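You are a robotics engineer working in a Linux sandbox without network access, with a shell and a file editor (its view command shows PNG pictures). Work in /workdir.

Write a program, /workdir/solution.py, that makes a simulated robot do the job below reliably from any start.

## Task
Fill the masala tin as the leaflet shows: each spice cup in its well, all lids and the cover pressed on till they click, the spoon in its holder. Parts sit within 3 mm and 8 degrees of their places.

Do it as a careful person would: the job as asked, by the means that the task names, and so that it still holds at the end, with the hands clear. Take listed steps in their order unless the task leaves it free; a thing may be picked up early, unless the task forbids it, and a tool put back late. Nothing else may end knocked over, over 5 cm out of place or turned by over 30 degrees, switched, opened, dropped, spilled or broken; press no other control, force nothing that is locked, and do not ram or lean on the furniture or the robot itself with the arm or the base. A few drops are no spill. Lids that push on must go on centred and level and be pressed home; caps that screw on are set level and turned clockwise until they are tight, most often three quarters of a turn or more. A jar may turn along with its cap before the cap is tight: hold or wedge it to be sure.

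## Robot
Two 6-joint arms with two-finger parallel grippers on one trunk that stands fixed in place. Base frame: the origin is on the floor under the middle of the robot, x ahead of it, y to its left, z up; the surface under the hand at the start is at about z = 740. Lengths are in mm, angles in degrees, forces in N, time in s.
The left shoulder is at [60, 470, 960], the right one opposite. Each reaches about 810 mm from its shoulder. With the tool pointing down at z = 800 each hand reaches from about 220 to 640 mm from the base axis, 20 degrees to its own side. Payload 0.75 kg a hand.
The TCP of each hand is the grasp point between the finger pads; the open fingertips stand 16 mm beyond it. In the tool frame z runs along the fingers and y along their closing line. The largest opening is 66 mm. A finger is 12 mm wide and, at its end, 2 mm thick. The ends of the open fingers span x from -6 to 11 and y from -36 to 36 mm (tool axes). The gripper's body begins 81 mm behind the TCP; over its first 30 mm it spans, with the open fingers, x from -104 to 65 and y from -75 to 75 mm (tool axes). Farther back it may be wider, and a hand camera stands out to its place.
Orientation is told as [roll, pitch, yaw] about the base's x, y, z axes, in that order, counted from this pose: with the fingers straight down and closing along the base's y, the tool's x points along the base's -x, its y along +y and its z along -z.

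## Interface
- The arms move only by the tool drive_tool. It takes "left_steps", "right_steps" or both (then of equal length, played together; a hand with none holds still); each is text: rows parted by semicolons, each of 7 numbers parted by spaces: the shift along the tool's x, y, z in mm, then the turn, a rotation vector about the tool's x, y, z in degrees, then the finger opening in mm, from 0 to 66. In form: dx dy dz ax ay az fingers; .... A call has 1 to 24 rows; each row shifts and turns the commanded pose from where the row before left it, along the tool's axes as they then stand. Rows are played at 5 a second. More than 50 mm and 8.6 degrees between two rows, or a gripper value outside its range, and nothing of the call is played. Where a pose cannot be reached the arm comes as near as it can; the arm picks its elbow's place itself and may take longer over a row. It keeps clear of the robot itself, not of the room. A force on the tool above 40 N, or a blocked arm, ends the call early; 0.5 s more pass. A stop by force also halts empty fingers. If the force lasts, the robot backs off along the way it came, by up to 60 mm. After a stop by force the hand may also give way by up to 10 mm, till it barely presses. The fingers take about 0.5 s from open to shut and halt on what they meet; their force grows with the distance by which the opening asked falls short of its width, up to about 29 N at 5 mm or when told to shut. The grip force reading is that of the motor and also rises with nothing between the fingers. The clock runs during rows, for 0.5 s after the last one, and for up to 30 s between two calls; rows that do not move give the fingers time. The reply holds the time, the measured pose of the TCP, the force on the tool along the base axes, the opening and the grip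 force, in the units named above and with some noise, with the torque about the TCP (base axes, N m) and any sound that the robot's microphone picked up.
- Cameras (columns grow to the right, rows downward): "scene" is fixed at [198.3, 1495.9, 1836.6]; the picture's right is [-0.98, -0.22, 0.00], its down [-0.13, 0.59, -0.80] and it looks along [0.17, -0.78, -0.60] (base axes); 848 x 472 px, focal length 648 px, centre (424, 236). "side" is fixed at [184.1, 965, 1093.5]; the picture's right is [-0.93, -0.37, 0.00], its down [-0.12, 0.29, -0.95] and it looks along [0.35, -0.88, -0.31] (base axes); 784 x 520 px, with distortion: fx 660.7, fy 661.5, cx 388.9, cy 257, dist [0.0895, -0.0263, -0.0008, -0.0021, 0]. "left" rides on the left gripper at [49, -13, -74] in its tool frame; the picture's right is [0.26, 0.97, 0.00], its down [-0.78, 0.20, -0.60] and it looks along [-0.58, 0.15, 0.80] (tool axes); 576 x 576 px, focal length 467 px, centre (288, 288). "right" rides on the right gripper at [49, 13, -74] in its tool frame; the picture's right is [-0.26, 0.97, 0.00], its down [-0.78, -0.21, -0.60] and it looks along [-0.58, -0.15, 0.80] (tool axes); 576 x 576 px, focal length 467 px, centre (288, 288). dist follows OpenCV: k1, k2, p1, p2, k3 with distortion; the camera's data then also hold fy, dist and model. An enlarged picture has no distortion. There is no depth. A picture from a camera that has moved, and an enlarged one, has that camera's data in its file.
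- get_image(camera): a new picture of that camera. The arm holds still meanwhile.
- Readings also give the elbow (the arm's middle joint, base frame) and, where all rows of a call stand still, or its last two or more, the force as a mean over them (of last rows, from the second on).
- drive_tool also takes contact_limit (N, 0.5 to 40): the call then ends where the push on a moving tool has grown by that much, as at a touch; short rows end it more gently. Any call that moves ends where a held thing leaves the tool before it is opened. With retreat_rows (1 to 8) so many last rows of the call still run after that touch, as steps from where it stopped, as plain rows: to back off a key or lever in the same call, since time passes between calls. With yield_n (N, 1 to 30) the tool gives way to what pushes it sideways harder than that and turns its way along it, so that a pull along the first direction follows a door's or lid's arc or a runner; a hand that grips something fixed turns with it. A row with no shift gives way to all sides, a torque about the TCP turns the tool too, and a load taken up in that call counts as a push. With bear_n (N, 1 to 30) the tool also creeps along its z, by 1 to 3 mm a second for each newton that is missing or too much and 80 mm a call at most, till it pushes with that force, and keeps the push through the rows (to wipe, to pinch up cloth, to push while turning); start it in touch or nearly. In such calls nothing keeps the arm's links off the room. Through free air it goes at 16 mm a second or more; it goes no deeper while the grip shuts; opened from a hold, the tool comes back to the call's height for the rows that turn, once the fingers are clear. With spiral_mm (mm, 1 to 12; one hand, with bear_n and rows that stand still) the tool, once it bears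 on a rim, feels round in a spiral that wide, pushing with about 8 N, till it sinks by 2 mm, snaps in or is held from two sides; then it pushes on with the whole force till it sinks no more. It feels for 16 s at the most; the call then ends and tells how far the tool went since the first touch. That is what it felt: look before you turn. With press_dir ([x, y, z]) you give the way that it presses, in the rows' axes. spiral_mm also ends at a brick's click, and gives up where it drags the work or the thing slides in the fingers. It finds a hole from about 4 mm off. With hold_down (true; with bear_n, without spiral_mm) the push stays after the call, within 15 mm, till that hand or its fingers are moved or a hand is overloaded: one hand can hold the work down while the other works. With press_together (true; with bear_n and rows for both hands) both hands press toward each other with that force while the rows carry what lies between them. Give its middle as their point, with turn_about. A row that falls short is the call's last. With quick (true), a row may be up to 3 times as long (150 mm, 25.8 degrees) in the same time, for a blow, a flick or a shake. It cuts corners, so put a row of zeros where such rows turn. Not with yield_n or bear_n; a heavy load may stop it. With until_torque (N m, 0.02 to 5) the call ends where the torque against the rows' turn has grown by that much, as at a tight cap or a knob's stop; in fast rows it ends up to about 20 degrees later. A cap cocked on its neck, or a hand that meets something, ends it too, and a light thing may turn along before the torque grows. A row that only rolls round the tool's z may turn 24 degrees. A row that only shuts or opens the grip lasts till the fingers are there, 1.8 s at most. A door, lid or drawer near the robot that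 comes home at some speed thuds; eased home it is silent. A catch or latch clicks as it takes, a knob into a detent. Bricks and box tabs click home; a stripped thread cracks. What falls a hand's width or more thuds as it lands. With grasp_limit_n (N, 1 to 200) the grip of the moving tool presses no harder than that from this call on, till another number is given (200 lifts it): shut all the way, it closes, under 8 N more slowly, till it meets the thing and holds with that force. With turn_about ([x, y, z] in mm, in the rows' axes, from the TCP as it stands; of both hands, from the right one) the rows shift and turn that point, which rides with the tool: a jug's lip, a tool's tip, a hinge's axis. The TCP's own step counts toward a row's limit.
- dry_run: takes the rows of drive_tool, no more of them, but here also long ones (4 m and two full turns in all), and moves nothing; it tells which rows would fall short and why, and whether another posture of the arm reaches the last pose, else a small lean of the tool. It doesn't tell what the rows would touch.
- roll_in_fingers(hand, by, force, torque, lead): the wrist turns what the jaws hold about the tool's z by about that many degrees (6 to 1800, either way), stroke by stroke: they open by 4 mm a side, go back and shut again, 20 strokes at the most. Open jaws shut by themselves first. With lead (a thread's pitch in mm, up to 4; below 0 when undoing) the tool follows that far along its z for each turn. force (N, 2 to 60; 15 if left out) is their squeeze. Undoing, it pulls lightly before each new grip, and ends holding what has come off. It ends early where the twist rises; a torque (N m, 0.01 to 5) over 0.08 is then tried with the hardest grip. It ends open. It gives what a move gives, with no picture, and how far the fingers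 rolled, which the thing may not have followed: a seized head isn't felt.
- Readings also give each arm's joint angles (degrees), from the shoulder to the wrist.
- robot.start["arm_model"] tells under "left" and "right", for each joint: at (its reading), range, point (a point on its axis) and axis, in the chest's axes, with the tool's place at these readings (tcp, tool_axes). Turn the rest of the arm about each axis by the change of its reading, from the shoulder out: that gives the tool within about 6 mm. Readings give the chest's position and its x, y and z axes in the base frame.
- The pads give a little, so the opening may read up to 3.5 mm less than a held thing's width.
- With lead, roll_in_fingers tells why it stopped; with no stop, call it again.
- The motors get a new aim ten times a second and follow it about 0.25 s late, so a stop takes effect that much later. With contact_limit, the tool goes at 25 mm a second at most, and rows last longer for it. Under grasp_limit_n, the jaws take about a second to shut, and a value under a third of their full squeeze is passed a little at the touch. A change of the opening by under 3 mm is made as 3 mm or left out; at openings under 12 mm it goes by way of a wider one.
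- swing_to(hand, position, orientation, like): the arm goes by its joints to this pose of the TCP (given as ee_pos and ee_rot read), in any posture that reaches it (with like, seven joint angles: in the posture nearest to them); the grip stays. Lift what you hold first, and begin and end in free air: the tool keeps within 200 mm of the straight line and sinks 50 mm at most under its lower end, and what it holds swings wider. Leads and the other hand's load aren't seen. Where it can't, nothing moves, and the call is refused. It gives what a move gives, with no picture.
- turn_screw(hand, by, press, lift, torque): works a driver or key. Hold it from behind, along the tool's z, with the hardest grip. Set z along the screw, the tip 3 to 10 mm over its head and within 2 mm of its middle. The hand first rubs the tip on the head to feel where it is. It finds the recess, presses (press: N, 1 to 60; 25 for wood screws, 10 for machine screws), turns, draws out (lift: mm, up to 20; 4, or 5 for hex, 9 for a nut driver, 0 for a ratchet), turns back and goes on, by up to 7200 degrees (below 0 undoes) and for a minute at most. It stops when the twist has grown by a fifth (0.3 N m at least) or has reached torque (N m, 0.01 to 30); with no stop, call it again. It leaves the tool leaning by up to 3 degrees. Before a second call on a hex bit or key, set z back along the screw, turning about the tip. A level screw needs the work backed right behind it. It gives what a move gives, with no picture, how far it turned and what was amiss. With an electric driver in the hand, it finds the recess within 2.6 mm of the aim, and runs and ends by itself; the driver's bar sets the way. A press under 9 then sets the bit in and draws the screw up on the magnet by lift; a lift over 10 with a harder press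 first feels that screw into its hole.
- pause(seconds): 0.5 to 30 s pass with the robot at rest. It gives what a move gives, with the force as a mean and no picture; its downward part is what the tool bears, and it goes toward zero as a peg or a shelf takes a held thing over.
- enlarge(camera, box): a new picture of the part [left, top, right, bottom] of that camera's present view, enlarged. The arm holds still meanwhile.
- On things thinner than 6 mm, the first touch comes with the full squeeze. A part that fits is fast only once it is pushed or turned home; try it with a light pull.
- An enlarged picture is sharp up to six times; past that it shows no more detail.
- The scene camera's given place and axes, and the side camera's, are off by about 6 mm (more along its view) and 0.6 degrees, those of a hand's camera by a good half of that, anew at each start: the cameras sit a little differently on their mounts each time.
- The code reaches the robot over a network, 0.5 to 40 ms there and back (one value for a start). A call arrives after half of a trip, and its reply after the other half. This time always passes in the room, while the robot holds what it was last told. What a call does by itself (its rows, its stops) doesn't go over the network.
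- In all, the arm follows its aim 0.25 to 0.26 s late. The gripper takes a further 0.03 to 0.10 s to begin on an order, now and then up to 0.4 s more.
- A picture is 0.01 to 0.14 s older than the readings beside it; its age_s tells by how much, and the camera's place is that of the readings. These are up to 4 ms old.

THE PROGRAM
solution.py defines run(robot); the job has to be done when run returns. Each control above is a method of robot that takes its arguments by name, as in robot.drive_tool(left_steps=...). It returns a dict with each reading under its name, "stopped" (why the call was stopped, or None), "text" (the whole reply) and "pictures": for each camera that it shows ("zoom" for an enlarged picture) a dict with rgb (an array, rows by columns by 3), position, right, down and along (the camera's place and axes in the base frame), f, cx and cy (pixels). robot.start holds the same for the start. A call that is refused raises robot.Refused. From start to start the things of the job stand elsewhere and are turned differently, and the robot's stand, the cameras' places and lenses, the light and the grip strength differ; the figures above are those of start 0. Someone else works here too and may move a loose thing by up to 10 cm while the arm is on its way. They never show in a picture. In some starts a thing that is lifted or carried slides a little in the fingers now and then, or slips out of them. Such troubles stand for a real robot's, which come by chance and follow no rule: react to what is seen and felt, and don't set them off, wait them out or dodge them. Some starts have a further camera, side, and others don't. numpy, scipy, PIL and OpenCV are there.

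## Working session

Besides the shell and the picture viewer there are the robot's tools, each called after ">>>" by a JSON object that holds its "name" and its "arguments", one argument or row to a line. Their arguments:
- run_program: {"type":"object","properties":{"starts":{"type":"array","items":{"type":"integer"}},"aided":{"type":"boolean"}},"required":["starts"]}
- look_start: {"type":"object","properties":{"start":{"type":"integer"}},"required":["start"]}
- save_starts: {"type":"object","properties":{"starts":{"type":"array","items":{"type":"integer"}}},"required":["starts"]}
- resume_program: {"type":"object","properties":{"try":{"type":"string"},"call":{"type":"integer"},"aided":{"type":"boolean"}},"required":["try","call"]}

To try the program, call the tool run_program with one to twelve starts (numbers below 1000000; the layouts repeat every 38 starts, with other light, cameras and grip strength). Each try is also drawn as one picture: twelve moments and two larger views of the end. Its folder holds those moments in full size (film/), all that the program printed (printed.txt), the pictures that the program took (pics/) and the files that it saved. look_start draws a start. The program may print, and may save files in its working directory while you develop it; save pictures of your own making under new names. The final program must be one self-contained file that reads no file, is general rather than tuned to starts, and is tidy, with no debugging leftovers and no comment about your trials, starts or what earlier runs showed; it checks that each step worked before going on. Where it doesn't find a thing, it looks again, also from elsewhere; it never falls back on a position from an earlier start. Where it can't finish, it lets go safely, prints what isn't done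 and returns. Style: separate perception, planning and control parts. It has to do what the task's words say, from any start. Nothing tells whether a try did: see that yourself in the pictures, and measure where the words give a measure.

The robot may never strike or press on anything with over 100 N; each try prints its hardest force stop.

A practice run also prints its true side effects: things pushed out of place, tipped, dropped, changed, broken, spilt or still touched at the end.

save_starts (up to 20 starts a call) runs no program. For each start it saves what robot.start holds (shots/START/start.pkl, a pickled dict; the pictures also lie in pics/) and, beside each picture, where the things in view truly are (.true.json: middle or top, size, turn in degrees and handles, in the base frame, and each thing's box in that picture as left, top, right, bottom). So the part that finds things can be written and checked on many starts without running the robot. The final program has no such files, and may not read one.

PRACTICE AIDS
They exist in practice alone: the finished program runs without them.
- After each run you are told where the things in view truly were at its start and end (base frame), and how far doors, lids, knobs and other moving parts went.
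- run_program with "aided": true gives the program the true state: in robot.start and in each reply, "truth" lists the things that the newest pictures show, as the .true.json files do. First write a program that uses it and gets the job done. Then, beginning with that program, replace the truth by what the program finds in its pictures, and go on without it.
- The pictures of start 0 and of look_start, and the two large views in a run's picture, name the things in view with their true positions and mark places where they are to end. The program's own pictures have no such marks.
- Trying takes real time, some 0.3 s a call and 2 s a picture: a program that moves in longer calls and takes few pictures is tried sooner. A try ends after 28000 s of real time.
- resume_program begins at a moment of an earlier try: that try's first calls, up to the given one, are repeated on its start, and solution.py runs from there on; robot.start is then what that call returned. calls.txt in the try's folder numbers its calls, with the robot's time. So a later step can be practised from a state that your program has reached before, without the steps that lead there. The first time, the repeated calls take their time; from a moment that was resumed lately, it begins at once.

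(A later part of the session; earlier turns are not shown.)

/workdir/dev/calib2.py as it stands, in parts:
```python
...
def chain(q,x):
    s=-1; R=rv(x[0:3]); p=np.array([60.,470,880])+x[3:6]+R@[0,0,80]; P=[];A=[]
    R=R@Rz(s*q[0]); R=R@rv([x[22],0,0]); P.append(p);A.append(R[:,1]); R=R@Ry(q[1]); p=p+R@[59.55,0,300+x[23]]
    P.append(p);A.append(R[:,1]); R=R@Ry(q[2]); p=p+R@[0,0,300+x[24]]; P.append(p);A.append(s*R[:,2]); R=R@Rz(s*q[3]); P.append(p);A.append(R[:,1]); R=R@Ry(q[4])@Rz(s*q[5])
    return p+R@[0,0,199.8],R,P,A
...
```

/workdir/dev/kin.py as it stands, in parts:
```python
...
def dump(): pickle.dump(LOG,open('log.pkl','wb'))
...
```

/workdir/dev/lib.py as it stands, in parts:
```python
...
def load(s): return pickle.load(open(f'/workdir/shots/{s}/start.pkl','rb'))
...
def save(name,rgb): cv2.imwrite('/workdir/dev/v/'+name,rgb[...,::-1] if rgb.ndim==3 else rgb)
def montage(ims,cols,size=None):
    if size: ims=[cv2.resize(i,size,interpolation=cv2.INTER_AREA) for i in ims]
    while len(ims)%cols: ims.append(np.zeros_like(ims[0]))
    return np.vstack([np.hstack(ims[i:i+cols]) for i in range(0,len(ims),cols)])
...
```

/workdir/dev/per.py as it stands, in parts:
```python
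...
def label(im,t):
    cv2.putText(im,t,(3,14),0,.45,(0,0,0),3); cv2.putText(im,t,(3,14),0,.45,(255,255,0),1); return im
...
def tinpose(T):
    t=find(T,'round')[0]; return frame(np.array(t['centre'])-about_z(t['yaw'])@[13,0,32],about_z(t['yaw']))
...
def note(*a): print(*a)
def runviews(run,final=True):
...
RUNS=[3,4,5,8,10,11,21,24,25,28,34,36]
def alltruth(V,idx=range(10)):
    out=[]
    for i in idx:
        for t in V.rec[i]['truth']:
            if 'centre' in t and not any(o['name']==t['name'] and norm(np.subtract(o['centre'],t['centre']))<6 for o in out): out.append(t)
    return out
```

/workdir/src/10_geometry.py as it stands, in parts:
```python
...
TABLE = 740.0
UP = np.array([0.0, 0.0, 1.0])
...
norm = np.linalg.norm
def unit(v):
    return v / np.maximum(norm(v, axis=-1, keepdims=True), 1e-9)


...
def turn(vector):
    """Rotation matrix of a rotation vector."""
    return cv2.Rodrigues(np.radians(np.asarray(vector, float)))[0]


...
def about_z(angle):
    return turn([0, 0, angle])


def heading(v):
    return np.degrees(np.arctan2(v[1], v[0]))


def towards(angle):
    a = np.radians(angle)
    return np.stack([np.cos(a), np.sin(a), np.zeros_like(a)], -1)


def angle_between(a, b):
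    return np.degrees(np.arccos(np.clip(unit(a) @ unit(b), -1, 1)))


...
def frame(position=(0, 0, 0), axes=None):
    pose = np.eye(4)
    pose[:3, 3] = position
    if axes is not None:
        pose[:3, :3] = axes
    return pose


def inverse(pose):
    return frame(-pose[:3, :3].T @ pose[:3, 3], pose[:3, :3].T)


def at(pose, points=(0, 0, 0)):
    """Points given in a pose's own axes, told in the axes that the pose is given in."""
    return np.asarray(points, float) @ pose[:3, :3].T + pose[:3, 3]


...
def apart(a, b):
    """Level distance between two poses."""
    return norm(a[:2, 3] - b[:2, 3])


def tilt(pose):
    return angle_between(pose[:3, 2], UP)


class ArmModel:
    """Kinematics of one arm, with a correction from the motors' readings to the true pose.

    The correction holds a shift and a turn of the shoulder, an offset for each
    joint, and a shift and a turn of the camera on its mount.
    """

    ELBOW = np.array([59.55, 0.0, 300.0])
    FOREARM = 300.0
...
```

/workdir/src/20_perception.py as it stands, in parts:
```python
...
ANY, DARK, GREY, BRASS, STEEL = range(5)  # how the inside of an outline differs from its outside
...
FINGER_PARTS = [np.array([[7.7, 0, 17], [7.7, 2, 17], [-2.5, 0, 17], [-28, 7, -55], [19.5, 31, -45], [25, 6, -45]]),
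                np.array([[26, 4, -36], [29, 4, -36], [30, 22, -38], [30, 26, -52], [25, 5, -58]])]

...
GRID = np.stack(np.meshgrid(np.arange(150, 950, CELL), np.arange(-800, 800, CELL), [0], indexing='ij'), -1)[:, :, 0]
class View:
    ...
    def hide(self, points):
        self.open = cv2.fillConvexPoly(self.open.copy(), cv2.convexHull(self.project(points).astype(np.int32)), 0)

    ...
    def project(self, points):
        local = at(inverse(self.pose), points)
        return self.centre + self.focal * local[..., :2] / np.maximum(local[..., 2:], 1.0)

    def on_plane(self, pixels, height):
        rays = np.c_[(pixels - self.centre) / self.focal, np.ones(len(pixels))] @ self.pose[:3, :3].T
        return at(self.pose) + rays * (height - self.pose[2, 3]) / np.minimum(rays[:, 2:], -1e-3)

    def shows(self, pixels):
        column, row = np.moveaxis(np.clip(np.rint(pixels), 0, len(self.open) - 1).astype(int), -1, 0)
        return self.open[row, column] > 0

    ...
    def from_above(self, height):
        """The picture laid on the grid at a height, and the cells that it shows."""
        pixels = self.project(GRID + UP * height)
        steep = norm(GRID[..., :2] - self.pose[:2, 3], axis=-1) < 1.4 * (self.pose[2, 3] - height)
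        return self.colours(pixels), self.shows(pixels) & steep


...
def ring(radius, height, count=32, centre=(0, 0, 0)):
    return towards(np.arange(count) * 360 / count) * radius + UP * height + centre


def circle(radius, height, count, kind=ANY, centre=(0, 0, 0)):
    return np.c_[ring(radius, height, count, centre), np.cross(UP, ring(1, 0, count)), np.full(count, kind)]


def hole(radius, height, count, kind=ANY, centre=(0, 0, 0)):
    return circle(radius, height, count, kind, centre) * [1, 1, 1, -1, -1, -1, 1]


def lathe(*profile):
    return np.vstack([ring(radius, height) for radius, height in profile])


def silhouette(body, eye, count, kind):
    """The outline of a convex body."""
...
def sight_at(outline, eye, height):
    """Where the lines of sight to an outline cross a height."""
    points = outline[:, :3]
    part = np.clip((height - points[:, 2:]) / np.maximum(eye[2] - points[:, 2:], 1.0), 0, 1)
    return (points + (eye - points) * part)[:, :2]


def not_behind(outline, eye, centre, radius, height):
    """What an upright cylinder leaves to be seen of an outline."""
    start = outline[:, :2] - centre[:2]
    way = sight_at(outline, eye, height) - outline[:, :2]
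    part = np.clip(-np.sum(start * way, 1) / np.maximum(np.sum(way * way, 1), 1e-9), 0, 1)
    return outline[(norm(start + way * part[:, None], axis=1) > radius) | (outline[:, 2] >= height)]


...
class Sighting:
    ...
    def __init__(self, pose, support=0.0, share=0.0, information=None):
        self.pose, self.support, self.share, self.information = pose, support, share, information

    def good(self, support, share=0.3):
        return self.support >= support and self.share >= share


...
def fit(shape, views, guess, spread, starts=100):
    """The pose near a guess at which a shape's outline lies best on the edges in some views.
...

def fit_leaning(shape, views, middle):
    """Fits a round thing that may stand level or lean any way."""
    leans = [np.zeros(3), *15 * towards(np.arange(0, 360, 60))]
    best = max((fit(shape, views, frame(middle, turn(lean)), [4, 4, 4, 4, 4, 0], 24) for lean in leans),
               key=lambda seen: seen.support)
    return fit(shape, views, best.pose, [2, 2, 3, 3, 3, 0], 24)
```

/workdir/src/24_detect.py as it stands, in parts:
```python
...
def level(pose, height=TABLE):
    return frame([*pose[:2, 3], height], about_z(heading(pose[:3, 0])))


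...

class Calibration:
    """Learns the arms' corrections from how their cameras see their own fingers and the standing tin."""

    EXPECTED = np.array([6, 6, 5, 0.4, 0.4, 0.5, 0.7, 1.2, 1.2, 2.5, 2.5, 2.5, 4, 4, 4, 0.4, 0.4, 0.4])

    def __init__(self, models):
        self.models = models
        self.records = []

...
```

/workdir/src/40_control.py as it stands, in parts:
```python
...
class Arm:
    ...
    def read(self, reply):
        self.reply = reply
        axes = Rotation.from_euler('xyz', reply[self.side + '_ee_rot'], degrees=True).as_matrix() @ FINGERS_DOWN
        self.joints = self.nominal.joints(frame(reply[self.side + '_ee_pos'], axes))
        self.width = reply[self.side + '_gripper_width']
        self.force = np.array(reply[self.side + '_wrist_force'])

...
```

View /workdir/dev/v/z.png

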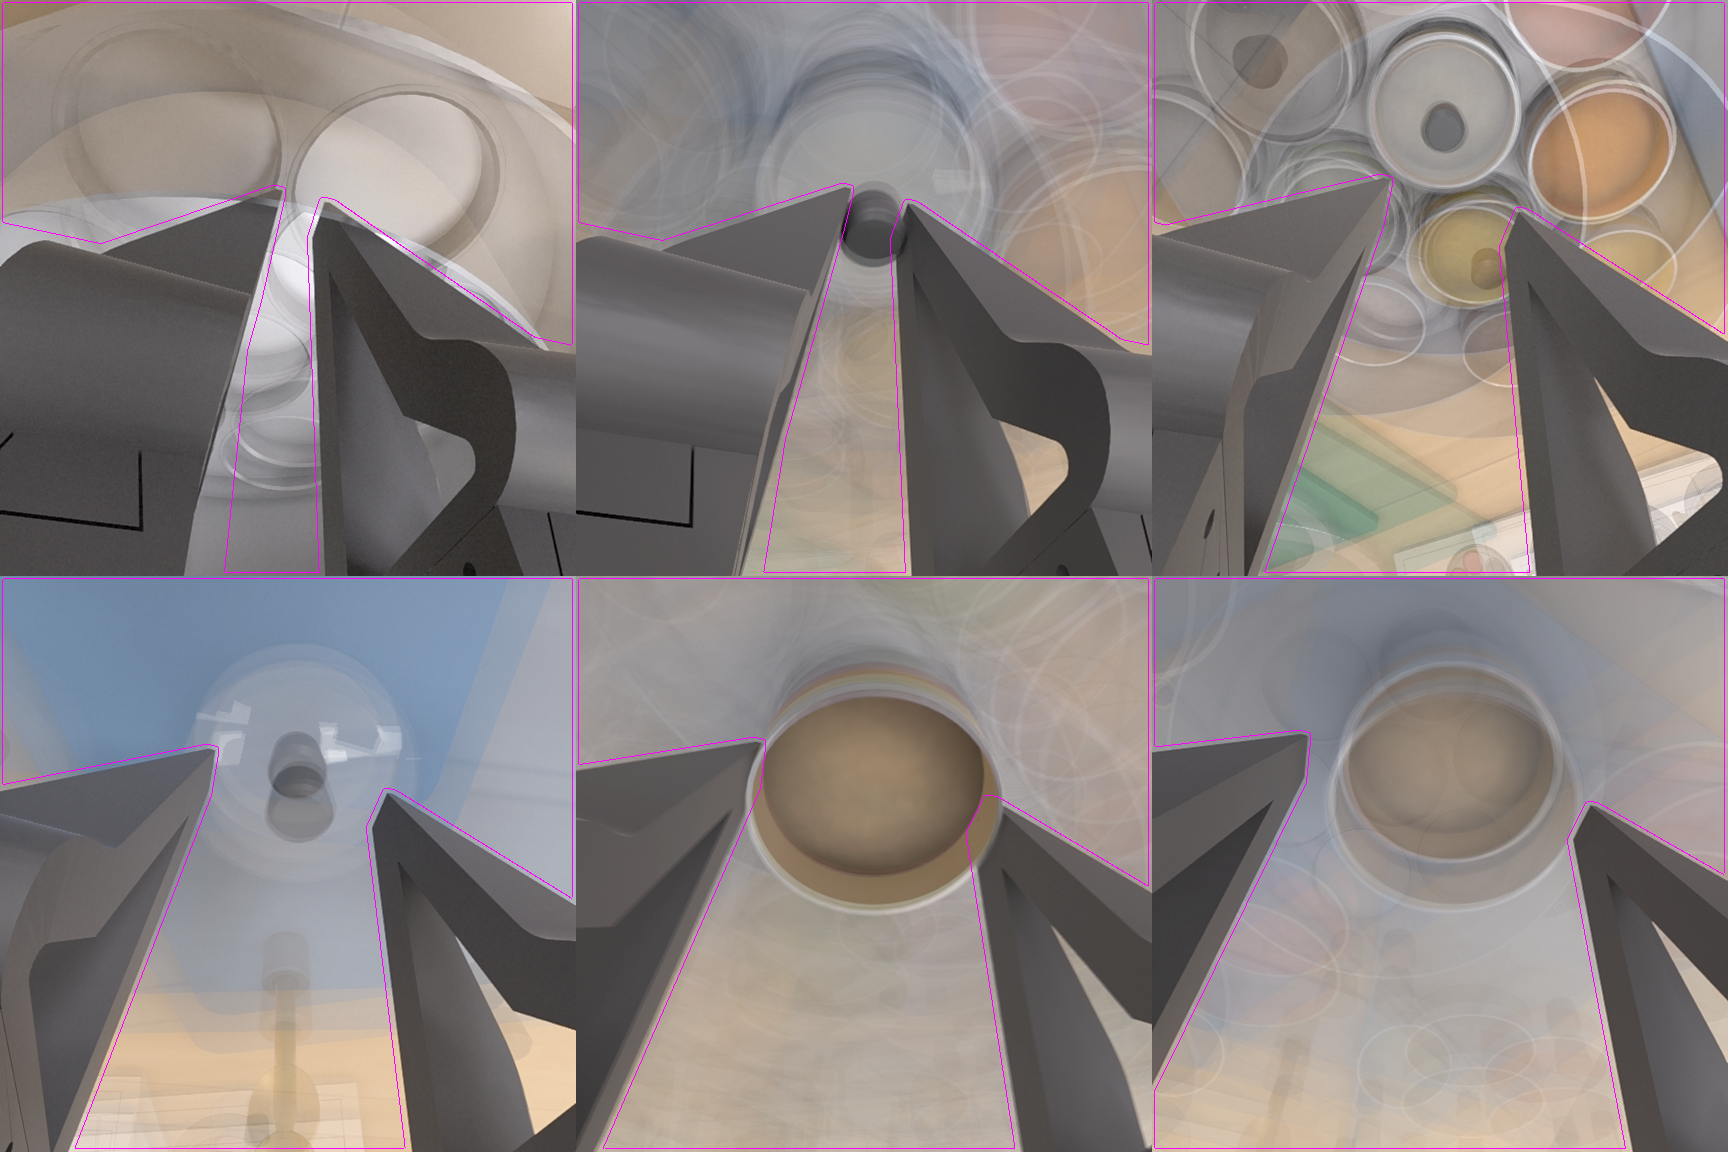

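```bash
cd /workdir && python - <<'E'
p='src/20_perception.py'; s=open(p).read()
s=s.replace("np.array([[26, 4, -36], [29, 4, -36], [30, 22, -38], [30, 26, -52], [25, 5, -58]])]",
"np.array([[x, y, z] for y in (7, 40) for x, z in ((17, -36), (26, -44), (27, -70), (-20, -70))])]")
s=s.replace('''def fit_leaning(shape, views, middle):
    """Fits a round thing that may stand level or lean any way."""
    leans = [np.zeros(3), *15 * towards(np.arange(0, 360, 60))]
    best = max((fit(shape, views, frame(middle, turn(lean)), [4, 4, 4, 4, 4, 0], 24) for lean in leans),
               key=lambda seen: seen.support)
    return fit(shape, views, best.pose, [2, 2, 3, 3, 3, 0], 24)
''','''def best_fit(shape, view, guesses, spread, starts=24):
    best = max((fit(shape, [view], guess, spread, starts) for guess in guesses), key=lambda seen: seen.score)
    return fit(shape, [view], best.pose, np.multiply(spread, 0.6), starts)


def circles_in(view, radius, height, most):
    """Middles of level circles of a radius at a height, the plainest first."""
    smooth = view.smooth(1.0)
    dx, dy = cv2.Sobel(smooth, -1, 1, 0), cv2.Sobel(smooth, -1, 0, 1)
    edges = cv2.Canny(dx.astype(np.int16), dy.astype(np.int16), 16, 36, L2gradient=True)
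    rows, columns = np.nonzero(edges * view.open)
    channel = np.argmax(np.hypot(dx[rows, columns], dy[rows, columns]), 1)
    pixels, along = np.c_[columns, rows], unit(np.c_[-dy[rows, columns, channel], dx[rows, columns, channel]])
    points = view.on_plane(pixels, height)
    ways = view.on_plane(pixels + along, height) - points
    across = np.cross(unit(ways), UP) * radius
    cell, corner = np.sqrt(radius) / 2, at(view.pose)[:2] - 700
    lines = np.arange(0, 1400, cell)
    votes = sum(np.histogram2d(*(middles[:, :2] - corner).T, (lines, lines),
                               weights=np.minimum(norm(ways, axis=1), 1.5))[0]
                for middles in (points + across, points - across))
    votes = cv2.GaussianBlur(votes, (0, 0), 1.5) * 2.25 / radius
    peaks = np.argwhere((votes == cv2.dilate(votes, np.ones((11, 11)))) & (votes > 0.15))
    peaks = sorted(peaks, key=lambda peak: -votes[tuple(peak)])[:most]
    return [np.r_[corner + (peak + 0.5) * cell, height] for peak in peaks]


def dark_spots(view, height, most):
    """Middles of dark spots about as wide as a knob, the darkest first."""
    colours, shown = view.from_above(height)
    shade = cv2.morphologyEx(np.log(colours.max(-1) + 10), cv2.MORPH_BLACKHAT, np.ones((17, 17), np.uint8))
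    shade = cv2.GaussianBlur(cv2.morphologyEx(shade, cv2.MORPH_OPEN, np.ones((5, 5), np.uint8)), (0, 0), 2.5)
    peaks = (shade == cv2.dilate(shade, np.ones((15, 15)))) & (shade > 0.2) & shown
    return list(GRID[peaks][np.argsort(-shade[peaks])[:most]] + UP * height)
''')
s=s.replace('''        self.pose, self.support, self.share, self.information = pose, support, share, information
''','''        self.pose, self.support, self.share, self.information = pose, support, share, information
        self.score = support * min(share / 0.5, 1.0)
''')
open(p,'w').write(s)
E
cat > src/22_shapes.py <<'E'
# ---- The things of the job

class Thing:
    """Stands upright along its own z, within a cylinder of a radius that reaches below and above its origin."""
    name, radius, below, above = '', 0.0, 0.0, 0.0
    attitudes = [np.eye(3)] + [turn(15 * towards(angle)) for angle in range(0, 360, 60)]
    spread = (4, 4, 4, 4, 4, 0)
    least_support = 0.52

    def __init__(self):
        self.pose = None

    def outline(self, eye):
        raise NotImplementedError

    def sight(self, view, spot):
        """The thing as a view shows it near a spot; None if it isn't there."""
        seen = best_fit(self.outline, view, [frame(spot, axes) for axes in self.attitudes], self.spread)
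        return seen if seen.good(self.least_support, 0.45) else None

    def unlikeness(self, view, pose):
        """Above 1 for another thing of the same shape."""
        return 0.0


class Cup(Thing):
    """Origin in the middle of the rim."""
    radius, below, above = 27.0, 36.0, 0.0
    body = lathe((27, 0), (27, -36))
    tints = {'cardamom': (110, 125, 67), 'rock salt': (172, 165, 158), 'chilli': (133, 48, 42),
             'turmeric': (154, 114, 31), 'cumin': (91, 68, 49), 'rose petal': (153, 75, 98), 'mustard': (50, 44, 42)}

    def __init__(self, spice):
        super().__init__()
        self.spice, self.name = spice, spice + ' cup'

    def outline(self, eye):
        spice = circle(25.8, -13.5, 40)
        band = np.vstack([circle(27, -5.4, 40), circle(27, -14.1, 40)])
        facing = np.sum(unit(eye - band[:, :3])[:, :2] * band[:, :2], 1) > 8
        return np.vstack([circle(27, 0, 40, STEEL), hole(25.8, 0, 40, STEEL), band[facing],
                          spice[norm(sight_at(spice, eye, 0), axis=1) < 24]])

    def spots(self, view):
        return circles_in(view, 26.5, TABLE + 41, 10)

    def unlikeness(self, view, pose):
        spice = lathe((6, -13.5), (12, -13.5), (18, -13.5))
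        pixels = view.project(at(pose, spice[norm(sight_at(spice, at(inverse(pose) @ view.pose), 0), axis=1) < 22]))
        pixels = pixels[view.shows(pixels)]
        if len(pixels) < 12:
            return np.inf
        colour = np.median(view.colours(pixels[None])[0], 0)
        ratios = np.log((colour + 3) / (np.array(list(self.tints.values())) + 3))
        distances = dict(zip(self.tints, norm(ratios @ [[3, 0, 0.5], [-3, -2, 0.5], [0, 2, 0.5]], axis=1)))
        return distances[self.spice] if min(distances, key=distances.get) == self.spice else np.inf


class Lid(Thing):
    """Origin at the foot of the knob."""
    name, radius, below, above = 'lid', 28.0, 9.0, 13.0
    knob = lathe((6.5, 0), (7.5, 10.8), (6, 13))
    body = np.vstack([knob, lathe((28, -1), (24, -9))])

    def outline(self, eye):
        disc = np.vstack([circle(28, -0.4, 56, GREY), circle(23.3, -3.2, 20)])
        return np.vstack([silhouette(self.knob, eye, 36, DARK), not_behind(disc, eye, np.zeros(3), 8, 13)])

    def spots(self, view):
        return [spot - UP * 6 for spot in dark_spots(view, TABLE + 21, 12)]


class Cover(Thing):
    """Origin in the middle of the steel ring's top."""
    name, radius, below, above = 'cover', 102.0, 14.0, 20.0
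    attitudes, spread = [np.eye(3)] * 2, (6, 6, 5, 2, 2, 0)
    knob = lathe((9.6, 0), (12.5, 16.2), (11.1, 20.5))
    body = np.vstack([knob, lathe((102, 0), (102, -14))])

    def outline(self, eye):
        steel = np.vstack([circle(102, 0, 70), circle(84.25, 0, 70)])
        return np.vstack([steel, silhouette(self.knob, eye, 40, BRASS), circle(11.1, 20.5, 16)])

    def spots(self, view):
        return circles_in(view, 84.25, TABLE + 21, 2) + circles_in(view, 102, TABLE + 21, 2)


class Spoon(Thing):
    """Origin at the end of the handle; the bowl is wide along x and hollow towards -y."""
    name, radius, below, above = 'spoon', 11.0, 0.0, 77.0
    attitudes, spread = [about_z(angle) for angle in range(0, 360, 45)], (4, 4, 3, 1.5, 1.5, 14)
    least_support = 0.46
    handle = lathe((3.4, 0), (3.5, 41), (2, 50))
    bowl = np.vstack([ring(size, depth)[:, [0, 2, 1]] * [10.3, 1, 14] + [0, 0, 63.3]
                      for size, depth in ((1, -1.2), (0.75, 1.4), (0.4, 3))])
    stand = lathe((9, 0), (9, 18))
    body = np.vstack([handle, bowl])

    def __init__(self):
        super().__init__()
        self.in_stand, self.hidden = True, 22.0

    def outline(self, eye):
        handle = silhouette(self.handle, eye, 48, BRASS)
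        parts = [handle[(handle[:, 2] >= self.hidden) & (handle[:, 2] < 46)], silhouette(self.bowl, eye, 40, BRASS)]
        return np.vstack(parts + [silhouette(self.stand, eye, 24, DARK)] * self.in_stand)

    def spots(self, view):
        return [spot - UP * 10 for spot in dark_spots(view, TABLE + 18, 12)]


class Tin(Thing):
    """Origin in the middle of its underside; x points to the spoon holder."""
    name, radius, below, above = 'tin', 98.0, 0.0, 64.0
    attitudes, spread = [about_z(angle) for angle in range(0, 60, 10)], (6, 6, 8, 2, 2, 5)
    least_support = 0.47
    wells = np.vstack([np.zeros(3), 61.5 * towards(np.arange(30, 360, 60))])
    floor = 4.0
    holder = np.array([116.0, 0.0, 36.0])
    body = lathe((98, 0), (98, 64))
    tube = lathe((8, 0), (8, -33.5)) + holder

    def __init__(self):
        super().__init__()
        self.filled = set()

    def outline(self, eye):
        inside = np.vstack([circle(radius, height, 20, ANY, well) for i, well in enumerate(self.wells)
                            for radius, height in (((27, 40), (25.8, 40)) if i in self.filled else
                                                   ((28.4, 13.2), (28.8, 15.4)))])
        for i in self.filled:
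            inside = not_behind(inside, eye, self.wells[i], 27.5, 40)
        inside = inside[norm(sight_at(inside, eye, 64), axis=1) < 95]
        return np.vstack([circle(98, 64, 90), circle(96.7, 64, 90), inside])

    def spots(self, view):
        return [middle - UP * self.above for middle in circles_in(view, self.radius, TABLE + self.above, 2)]

    def brass_at_holder(self, view, pose):
        """How much of the holder's top is brass in a view, if the tin stands at a pose."""
        top = not_behind(circle(6.5, 0, 12, ANY, self.holder), at(inverse(pose) @ view.pose), np.zeros(3), 102, 66)
        pixels = view.project(at(pose, top[:, :3]))
        pixels = pixels[view.shows(pixels)]
        if not len(pixels):
            return 0.0
        red, green, blue = view.colours(pixels[None])[0].T
        return np.sum((blue < 0.19 * (red + green)) & (green > 0.4 * red) & (red > green)) / 12


def finger_outline(width):
    """The edges of both open fingers, in the tool's axes."""
    corners = np.array([[-22.5, 5.7, -40], [-2.2, 0, 17], [7.5, 0.1, 17], [7.7, 2, 17], [13.4, 16, -13]])
    rows = []
    for a, b, count in ((1, 0, 16), (2, 1, 6), (3, 4, 12)):
        for t in np.linspace(0.12, 0.88, count):
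            way = corners[b] - corners[a]
            rows.append(np.r_[corners[a] + t * way + [0, width / 2, 0], unit(way), DARK])
    return np.vstack([rows, np.array(rows) * [1, -1, 1, -1, 1, -1, 1]])


E
python - <<'E'
p='/workdir/src/24_detect.py'; s=open(p).read()
s='# ---- Calibration\n\n'+s[s.index('class Calibration'):]
open('/workdir/src/24_calibration.py','w').write(s)
import os; os.remove(p)
p='/workdir/src/10_geometry.py'; s=open(p).read()
s=s.replace('''class ArmModel:''','''def level(pose):
    """The pose set flat on the table."""
    return frame([*pose[:2, 3], TABLE], about_z(heading(pose[:3, 0])))


def spun(angles):
    """Poses that are only turned about z."""
    return np.array([frame(axes=about_z(angle)) for angle in angles])


class ArmModel:''')
open(p,'w').write(s)
E
cd dev && cat > t.py <<'E'
from per import *
R=[];t0=time.time(); cups=[Cup(n) for n in Cup.tints]; Thing.least_support=Tin.least_support=0
for s in RUNS:
    V=runviews('012_start%d'%s); A=alltruth(V,range(len(V))); T=[t for t in A if t['name'].endswith('cup')]; tin=tinpose(A); ts=[];cs=[];H=np.zeros(6);H2=np.zeros(6)
    for i in list(range(15))+[21,22]:
        v=V[i]
        if i<15:
          for p in Tin().spots(v):
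            f=Tin().sight(v,p)
            if f:
                ts.append(f.support*(1 if apart(f.pose,tin)<25 else -1))
                if ts[-1]>.47:
                    k=round(heading((inverse(f.pose)@tin)[:3,0])/60); h=np.array([Tin().brass_at_holder(v,q) for q in f.pose@spun(60*(np.arange(6)+k))])
                    if i<10: H+=h
                    else: H2+=h
                    break
        if i<10:
          for p in Cover().spots(v):
            f=Cover().sight(v,p)
            if f and f.support>.4: cs.append((round(float(f.support),2),int(f.pose[1,3])))
        for p in cups[0].spots(v):
            f=cups[0].sight(v,p)
            if not f: continue
            t=min(T,key=lambda t:norm(np.array(t['centre'])-at(f.pose,[0,0,-18]))); e=at(f.pose,[0,0,-18])-t['centre']; u=[c.unlikeness(v,f.pose) for c in cups]
            R.append((s,i,t['name'],norm(e),f.support,f.share,min(u),cups[np.argmin(u)].spice,f.pose,apart(f.pose,tin)<110,angle_between(at(v.pose)-at(f.pose),UP)))
    ts=np.array(ts); print(s,'tin',np.sort(ts[ts>0])[:3],ts.min().round(2),'H',H.round(1),H2.round(1),sorted(set(cs))[::-1])
pickle.dump(R,open('cups.pkl','wb')); print(time.time()-t0,len(R))
E
python t.py; cat > t2.py <<'E'
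from per import *
R=pickle.load(open('cups.pkl','rb'))
g=[r for r in R if r[3]<22 and r[10]<50]; b=[r for r in R if r[3]>=22 and r[6]<1]
print('good',len(g),np.percentile([r[4] for r in g],[0,2,10,50,90]),np.percentile([min(r[6],9) for r in g],[50,90,98,100]),[(r[0],r[1],r[2],r[7],round(r[4],2)) for r in g if r[7][:4]!=r[2][:4] and r[6]<9])
for k in (0,1): print('bad',k,[(r[0],r[1],r[7],round(float(r[4]),2),round(float(r[6]),2),round(float(r[5]),2)) for r in sorted([r for r in b if r[9]==k],key=lambda r:-r[4])[:10]])
for s in RUNS: print(s,np.array([max([r[4]-.2*r[6] for r in g if r[0]==s and r[2]==n]+[0]) for n in sorted({r[2] for r in g})]))
E
python t2.py
```

```text
3 tin [0.64 0.66 0.66] -0.4 H [3.5 0.  0.  0.  0.  0. ] [0.8 0.  0.  0.  0.  0. ] [(0.87, -280), (0.87, -286), (0.86, -279), (0.84, -280)]
4 tin [0.65 0.65 0.66] -0.42 H [1.2 0.  0.  0.  0.  0. ] [0.1 0.  0.  0.  0.  0. ] [(0.91, -231), (0.85, -236), (0.42, 84)]
5 tin [0.61 0.62 0.63] -0.38 H [0.5 0.  0.  0.  0.  0. ] [0.2 0.  0.  0.  0.  0. ] [(0.86, -433), (0.85, -433), (0.78, -435), (0.78, -436)]
8 tin [0.59 0.6  0.64] -0.38 H [1.7 0.  0.  0.  0.  0. ] [3.7 0.  0.  0.  0.  0. ] [(0.84, -471), (0.83, -471), (0.78, -472), (0.78, -473)]
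10 tin [0.62 0.63 0.64] -0.38 H [2.2 0.  0.  0.  0.  0. ] [1.7 0.  0.  0.  0.  0. ] [(0.89, -343), (0.89, -344), (0.88, -343), (0.84, -347), (0.42, 45)]
11 tin [0.63 0.67 0.69] -0.35 H [0.2 0.  0.  0.  0.  0. ] [0.2 0.  0.  0.  0.  0. ] [(0.9, -380), (0.89, -380), (0.89, -381)]
21 tin [0.56 0.58 0.59] -0.31 H [0. 0. 0. 0. 0. 0.] [0. 0. 0. 0. 0. 0.] [(0.86, -463), (0.84, -462), (0.83, -461), (0.76, -465), (0.75, -464)]
24 tin [0.61 0.62 0.62] -0.33 H [1.8 0.  0.  0.  0.  0. ] [4.1 0.  0.  0.  0.  0. ] [(0.91, -442), (0.9, -440), (0.89, -441), (0.81, -442), (0.81, -443)]
25 tin [0.58 0.59 0.61] -0.38 H [0.8 0.  0.  0.  0.  0. ] [3.4 0.  0.  0.  0.  0. ] [(0.85, -343), (0.84, -343), (0.83, -347)]
28 tin [0.61 0.61 0.61] -0.37 H [1.1 0.  0.  0.  0.  0. ] [1. 0. 0. 0. 0. 0.] [(0.92, -201), (0.92, -202), (0.8, -206)]
34 tin [0.62 0.63 0.64] -0.35 H [1.9 0.  0.  0.  0.  0. ] [1.8 0.  0.  0.  0.  0. ] [(0.9, -274), (0.89, -275), (0.88, -275), (0.85, -274), (0.85, -277)]
36 tin [0.64 0.65 0.68] -0.4 H [2. 0. 0. 0. 0. 0.] [0.7 0.  0.  0.  0.  0. ] [(0.88, -342), (0.87, -343), (0.86, -343), (0.83, -348), (0.4, -470)]
172.49761867523193 1952
good 283 [0.17 0.47 0.52 0.61 0.78] [0.16 0.38 0.52 9.  ] [(34, 22, 'chilli cup', 'cumin', np.float64(0.25))]
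bad 0 [(3, 13, 'rock salt', 0.48, 0.47, 0.55), (11, 13, 'rock salt', 0.45, 0.47, 0.51), (10, 4, 'cumin', 0.45, 0.61, 0.52), (11, 12, 'rock salt', 0.44, 0.81, 1.0), (24, 2, 'cumin', 0.44, 0.54, 0.62), (36, 13, 'rock salt', 0.44, 0.75, 1.0), (10, 13, 'cumin', 0.43, 0.93, 0.8), (24, 4, 'cumin', 0.43, 0.46, 0.56), (11, 7, 'rock salt', 0.42, 0.66, 1.0), (36, 12, 'cumin', 0.42, 0.55, 1.0)]
bad 1 [(36, 12, 'rock salt', 0.72, 0.38, 0.87), (36, 11, 'rock salt', 0.72, 0.51, 0.88), (3, 11, 'rock salt', 0.67, 0.22, 0.83), (36, 13, 'rock salt', 0.62, 0.29, 1.0), (11, 14, 'rock salt', 0.62, 0.27, 1.0), (36, 10, 'rock salt', 0.61, 0.32, 1.0), (3, 10, 'rock salt', 0.6, 0.39, 1.0), (36, 13, 'rock salt', 0.59, 0.47, 0.81), (3, 12, 'rock salt', 0.58, 0.27, 1.0), (4, 10, 'rock salt', 0.58, 0.16, 1.0)]
3 [0.78 0.8  0.84 0.78 0.69 0.68 0.63]
4 [0.66 0.57 0.56 0.61 0.76 0.74 0.67]
5 [0.63 0.59 0.78 0.59 0.73 0.54 0.66]
8 [0.8  0.56 0.78 0.59 0.55 0.65 0.62]
10 [0.8  0.54 0.75 0.72 0.68 0.78 0.59]
11 [0.66 0.75 0.82 0.8  0.77 0.76 0.81]
21 [0.64 0.52 0.54 0.71 0.59 0.66 0.76]
24 [0.57 0.57 0.64 0.67 0.75 0.63 0.59]
25 [0.68 0.51 0.6  0.61 0.57 0.58 0.52]
28 [0.56 0.52 0.51 0.69 0.58 0.64 0.7 ]
34 [0.57 0.74 0.69 0.68 0.62 0.63 0.57]
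36 [0.77 0.71 0.74 0.73 0.81 0.61 0.63]
```

```bash
cd /workdir && cat > src/26_scene.py <<'E'
# ---- The scene

class Scene:
    """Where the things are, what is bare table, and what else stands up from it."""

    def __init__(self):
        self.tin, self.cover, self.spoon = Tin(), Cover(), Spoon()
        self.cups = {well: Cup(spice) for spice, well in LEAFLET}
        self.lids = [Lid() for _ in LEAFLET]
        self.groups = [list(self.cups.values()), self.lids, [self.cover], [self.spoon]]
        self.room = np.zeros(GRID.shape[:2])
        self.easel = np.empty((0, 5))

    def known(self, but=()):
        things = itertools.chain([self.tin], *self.groups)
        return [thing for thing in things if thing.pose is not None and thing not in but]

    def find(self, things, views):
        """Looks all over some views for things of one kind. Tells whether all were found."""
        first, found = things[0], []
        sightings = [(view, first.sight(view, spot)) for view in views for spot in first.spots(view)]
        for thing in things:
            taken = [other for other in self.known(but=things) + found if type(other) is type(thing)]
            if thing.name == 'rock salt cup':  # an empty steel well looks just like it
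                taken.append(self.tin)
            options = [(seen, thing.unlikeness(view, seen.pose)) for view, seen in sightings
                       if seen and all(apart(seen.pose, other.pose) > other.radius + 8 for other in taken)]
            options = [option for option in options if option[1] < 1]
            if options:
                thing.pose = max(options, key=lambda option: option[0].score - 0.2 * option[1])[0].pose
                found.append(thing)
            note('  find', thing.name, len(options), options and at(thing.pose).round())  # DEV
        return len(found) == len(things)

    def map_table(self, views):
        """Tells bare wood from the mats, the floor and the leaflet on its easel."""
        in_view, seen, wood, paper = np.zeros((4, *GRID.shape[:2]))
        for model in {view.model for view in views}:
            tints, masks = [], []
            for view in (copy.copy(view) for view in views if view.model is model):
                in_view += view.from_above(TABLE)[1]
                for thing in self.known():
                    view.hide(at(thing.pose, lathe(*((thing.radius + 5, z) for z in (-thing.below, thing.above)))))
                view.hide(at(self.tin.pose, Tin.holder + lathe((14, 0), (14, -36))))
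                colours, shown = view.from_above(TABLE)
                tints.append(np.log(colours + 3) @ np.float32([[1, 0, 1 / 3], [-1, -1, 1 / 3], [0, 1, 1 / 3]]))
                masks.append(shown)
            tints, masks = np.array(tints), np.array(masks)
            warm = masks & (tints[..., 0] - tints[..., 1] > 0.35)
            red, blue, light = np.moveaxis(tints - np.median(tints[warm], 0), -1, 0)
            seen += masks.sum(0)
            wood += np.sum(masks & (red - blue > -0.2) & (red - blue < 0.4) & (light > -0.9), 0)
            paper += np.sum(masks & (red - blue < -0.3) & (red > -0.4) & (light > 0), 0)
        blocked = cv2.morphologyEx(np.uint8((in_view == 0) | (wood < 0.5 * seen)), cv2.MORPH_OPEN, np.ones((4, 4)))
        self.room = cv2.distanceTransform(np.pad(1 - blocked[1:-1, 1:-1], 1), cv2.DIST_L2, 0) * CELL
        leaflet = np.uint8((paper > 0.5 * seen) & (wood == 0) & (GRID[..., 0] > self.tin.pose[0, 3]))
        leaflet = cv2.morphologyEx(leaflet, cv2.MORPH_CLOSE, np.ones((25, 25)))
        leaflet = cv2.morphologyEx(leaflet, cv2.MORPH_OPEN, np.ones((9, 75)))
        heights = np.minimum(1.3 * CELL * np.cumsum(np.maximum.accumulate(leaflet, 0), 0), 240)[::12, ::12]
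        self.easel = np.array([(x, y, -np.inf, 17, TABLE + height) for (x, y, _), height
                               in zip(GRID[::12, ::12][heights > 0], heights[heights > 0])]).reshape(-1, 5)

    def room_at(self, points, but=()):
        """How far places on the table are from anything that isn't bare table."""
        cells = np.clip(np.rint((points - GRID[0, 0])[..., :2] / CELL).astype(int), 0, np.subtract(self.room.shape, 1))
        rooms = [norm((points - at(thing.pose))[..., :2], axis=-1) - thing.radius - 10 for thing in self.known(but)]
        return np.min([self.room[cells[..., 0], cells[..., 1]], *rooms], 0)

    def columns(self, but=()):
        """All that stands on the table as upright tubes: x, y, inner and outer radius, top."""
        rows = [(*at(self.tin.pose, Tin.holder)[:2], -np.inf, 8, TABLE + 36)]
        for thing in self.known(but):
            for inner, outer, height in thing.tubes:
                x, y, top = at(thing.pose, UP * height)
                rows.append((x, y, inner or -np.inf, outer, top + outer * np.sin(np.radians(tilt(thing.pose)))))
        return np.vstack([rows, self.easel])


E
python - <<'E'
p='/workdir/src/22_shapes.py'; s=open(p).read()
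s=s.replace("    body = lathe((27, 0), (27, -36))\n","    tubes = [(0, 27, 0)]\n    body = lathe((27, 0), (27, -36))\n")
s=s.replace("    knob = lathe((6.5, 0)","    tubes = [(0, 28, 0), (0, 7.5, 13)]\n    knob = lathe((6.5, 0)")
s=s.replace("    knob = lathe((9.6, 0)","    tubes = [(0, 102, 0), (0, 12.5, 20.5)]\n    knob = lathe((9.6, 0)")
s=s.replace("    handle = lathe((3.4, 0)","    tubes = [(0, 11, 77)]\n    handle = lathe((3.4, 0)")
s=s.replace("    wells = np.vstack","    tubes = [(96.7, 98, 64)]\n    wells = np.vstack")
s=s.replace("    attitudes, spread = [np.eye(3)] * 2, (6, 6, 5, 2, 2, 0)","    attitudes, spread = [np.eye(3)], (6, 6, 5, 2, 2, 0)")
s=s.replace("    least_support = 0.52","    least_support = 0.5")
open(p,'w').write(s)
p='/workdir/src/10_geometry.py'; s=open(p).read()
s=s.replace('''
# ====''','''
# The leaflet's order. Well 0 is the middle one; 1 to 6 follow anticlockwise from the spoon holder.
LEAFLET = [('cardamom', 0), ('rock salt', 3), ('chilli', 2), ('turmeric', 1),
           ('cumin', 6), ('rose petal', 5), ('mustard', 4)]

# ====''',1)
open(p,'w').write(s)
E
cd dev && cat > t.py <<'E'
from per import *
import per
per.note=lambda *a:0
ims=[]
for s in RUNS:
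    V=runviews('012_start%d'%s); vs=[V[i] for i in range(10)]; A=alltruth(V,range(len(V))); t0=time.time()
    S=Scene(); S.find([S.tin],vs); k=round(heading((inverse(S.tin.pose)@tinpose(A))[:3,0])/60); S.tin.pose=level(S.tin.pose@spun([60*k])[0])
    ok=[S.find(g,vs) for g in S.groups]; t1=time.time(); S.map_table(vs)
    print(s,ok,'%.1f %.1f'%(t1-t0,time.time()-t1),[int(min([norm(at(t.pose,UP*(t.above-t.below)/2)-a['centre']) for a in A if t.name.split()[0] in a['name']]+[99])) for t in S.known()])
    pickle.dump(S,open('scene%d.pkl'%s,'wb'))
    im=np.dstack([np.clip(S.room*1.5,0,255),(S.room>104)*255,(S.room==0)*120]).astype('uint8')
    for x,y,a,r,top in S.columns(): cv2.circle(im,(int((y+800)/2),int((x-150)/2)),int(r/2),(255,255,int(top-740)),1)
    ims.append(label(cv2.resize(im[::-1,::-1].copy(),(600,300),interpolation=cv2.INTER_AREA),str(s)))
save('z.png',montage(ims,3))
E
python t.py; grep -i "round spice" ../runs/006_start38/*.txt | head -5 | cut -c1-300
```

```text
3 [True, True, True, True] 24.1 0.9 [7, 5, 4, 6, 7, 7, 6, 6, 7, 10, 7, 2, 14, 10, 2, 99, 9]
4 [True, True, True, True] 23.2 0.7 [14, 18, 13, 14, 15, 13, 13, 12, 14, 9, 14, 16, 9, 13, 8, 99, 13]
5 [True, True, True, True] 22.3 0.6 [0, 7, 3, 9, 2, 7, 5, 8, 6, 9, 6, 9, 5, 8, 5, 99, 4]
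8 [True, True, True, True] 21.4 0.6 [18, 11, 9, 11, 7, 14, 8, 9, 9, 9, 10, 5, 5, 10, 4, 99, 8]
10 [True, False, True, True] 24.6 0.8 [17, 7, 9, 5, 12, 5, 11, 6, 5, 5, 3, 3, 5, 4, 4, 5]
11 [True, True, True, True] 25.6 0.7 [11, 5, 3, 7, 3, 6, 5, 3, 5, 4, 3, 5, 5, 4, 6, 99, 4]
21 [True, True, True, True] 23.6 0.7 [9, 10, 9, 6, 4, 11, 8, 12, 5, 5, 6, 3, 3, 3, 4, 99, 5]
24 [True, True, True, True] 22.8 0.7 [9, 4, 3, 6, 5, 4, 3, 5, 11, 8, 7, 5, 8, 4, 7, 99, 9]
25 [True, True, True, True] 20.6 0.6 [9, 6, 6, 6, 10, 6, 8, 7, 6, 6, 11, 7, 13, 14, 7, 99, 8]
28 [True, True, True, True] 25.9 0.8 [18, 6, 5, 5, 6, 8, 7, 2, 2, 3, 3, 3, 2, 2, 2, 99, 3]
34 [True, True, True, True] 27.0 0.8 [16, 5, 4, 1, 7, 6, 6, 3, 1, 0, 1, 3, 1, 5, 2, 99, 6]
36 [True, True, True, True] 28.0 0.8 [5, 3, 6, 9, 4, 7, 10, 6, 3, 3, 1, 2, 6, 6, 5, 99, 6]
```

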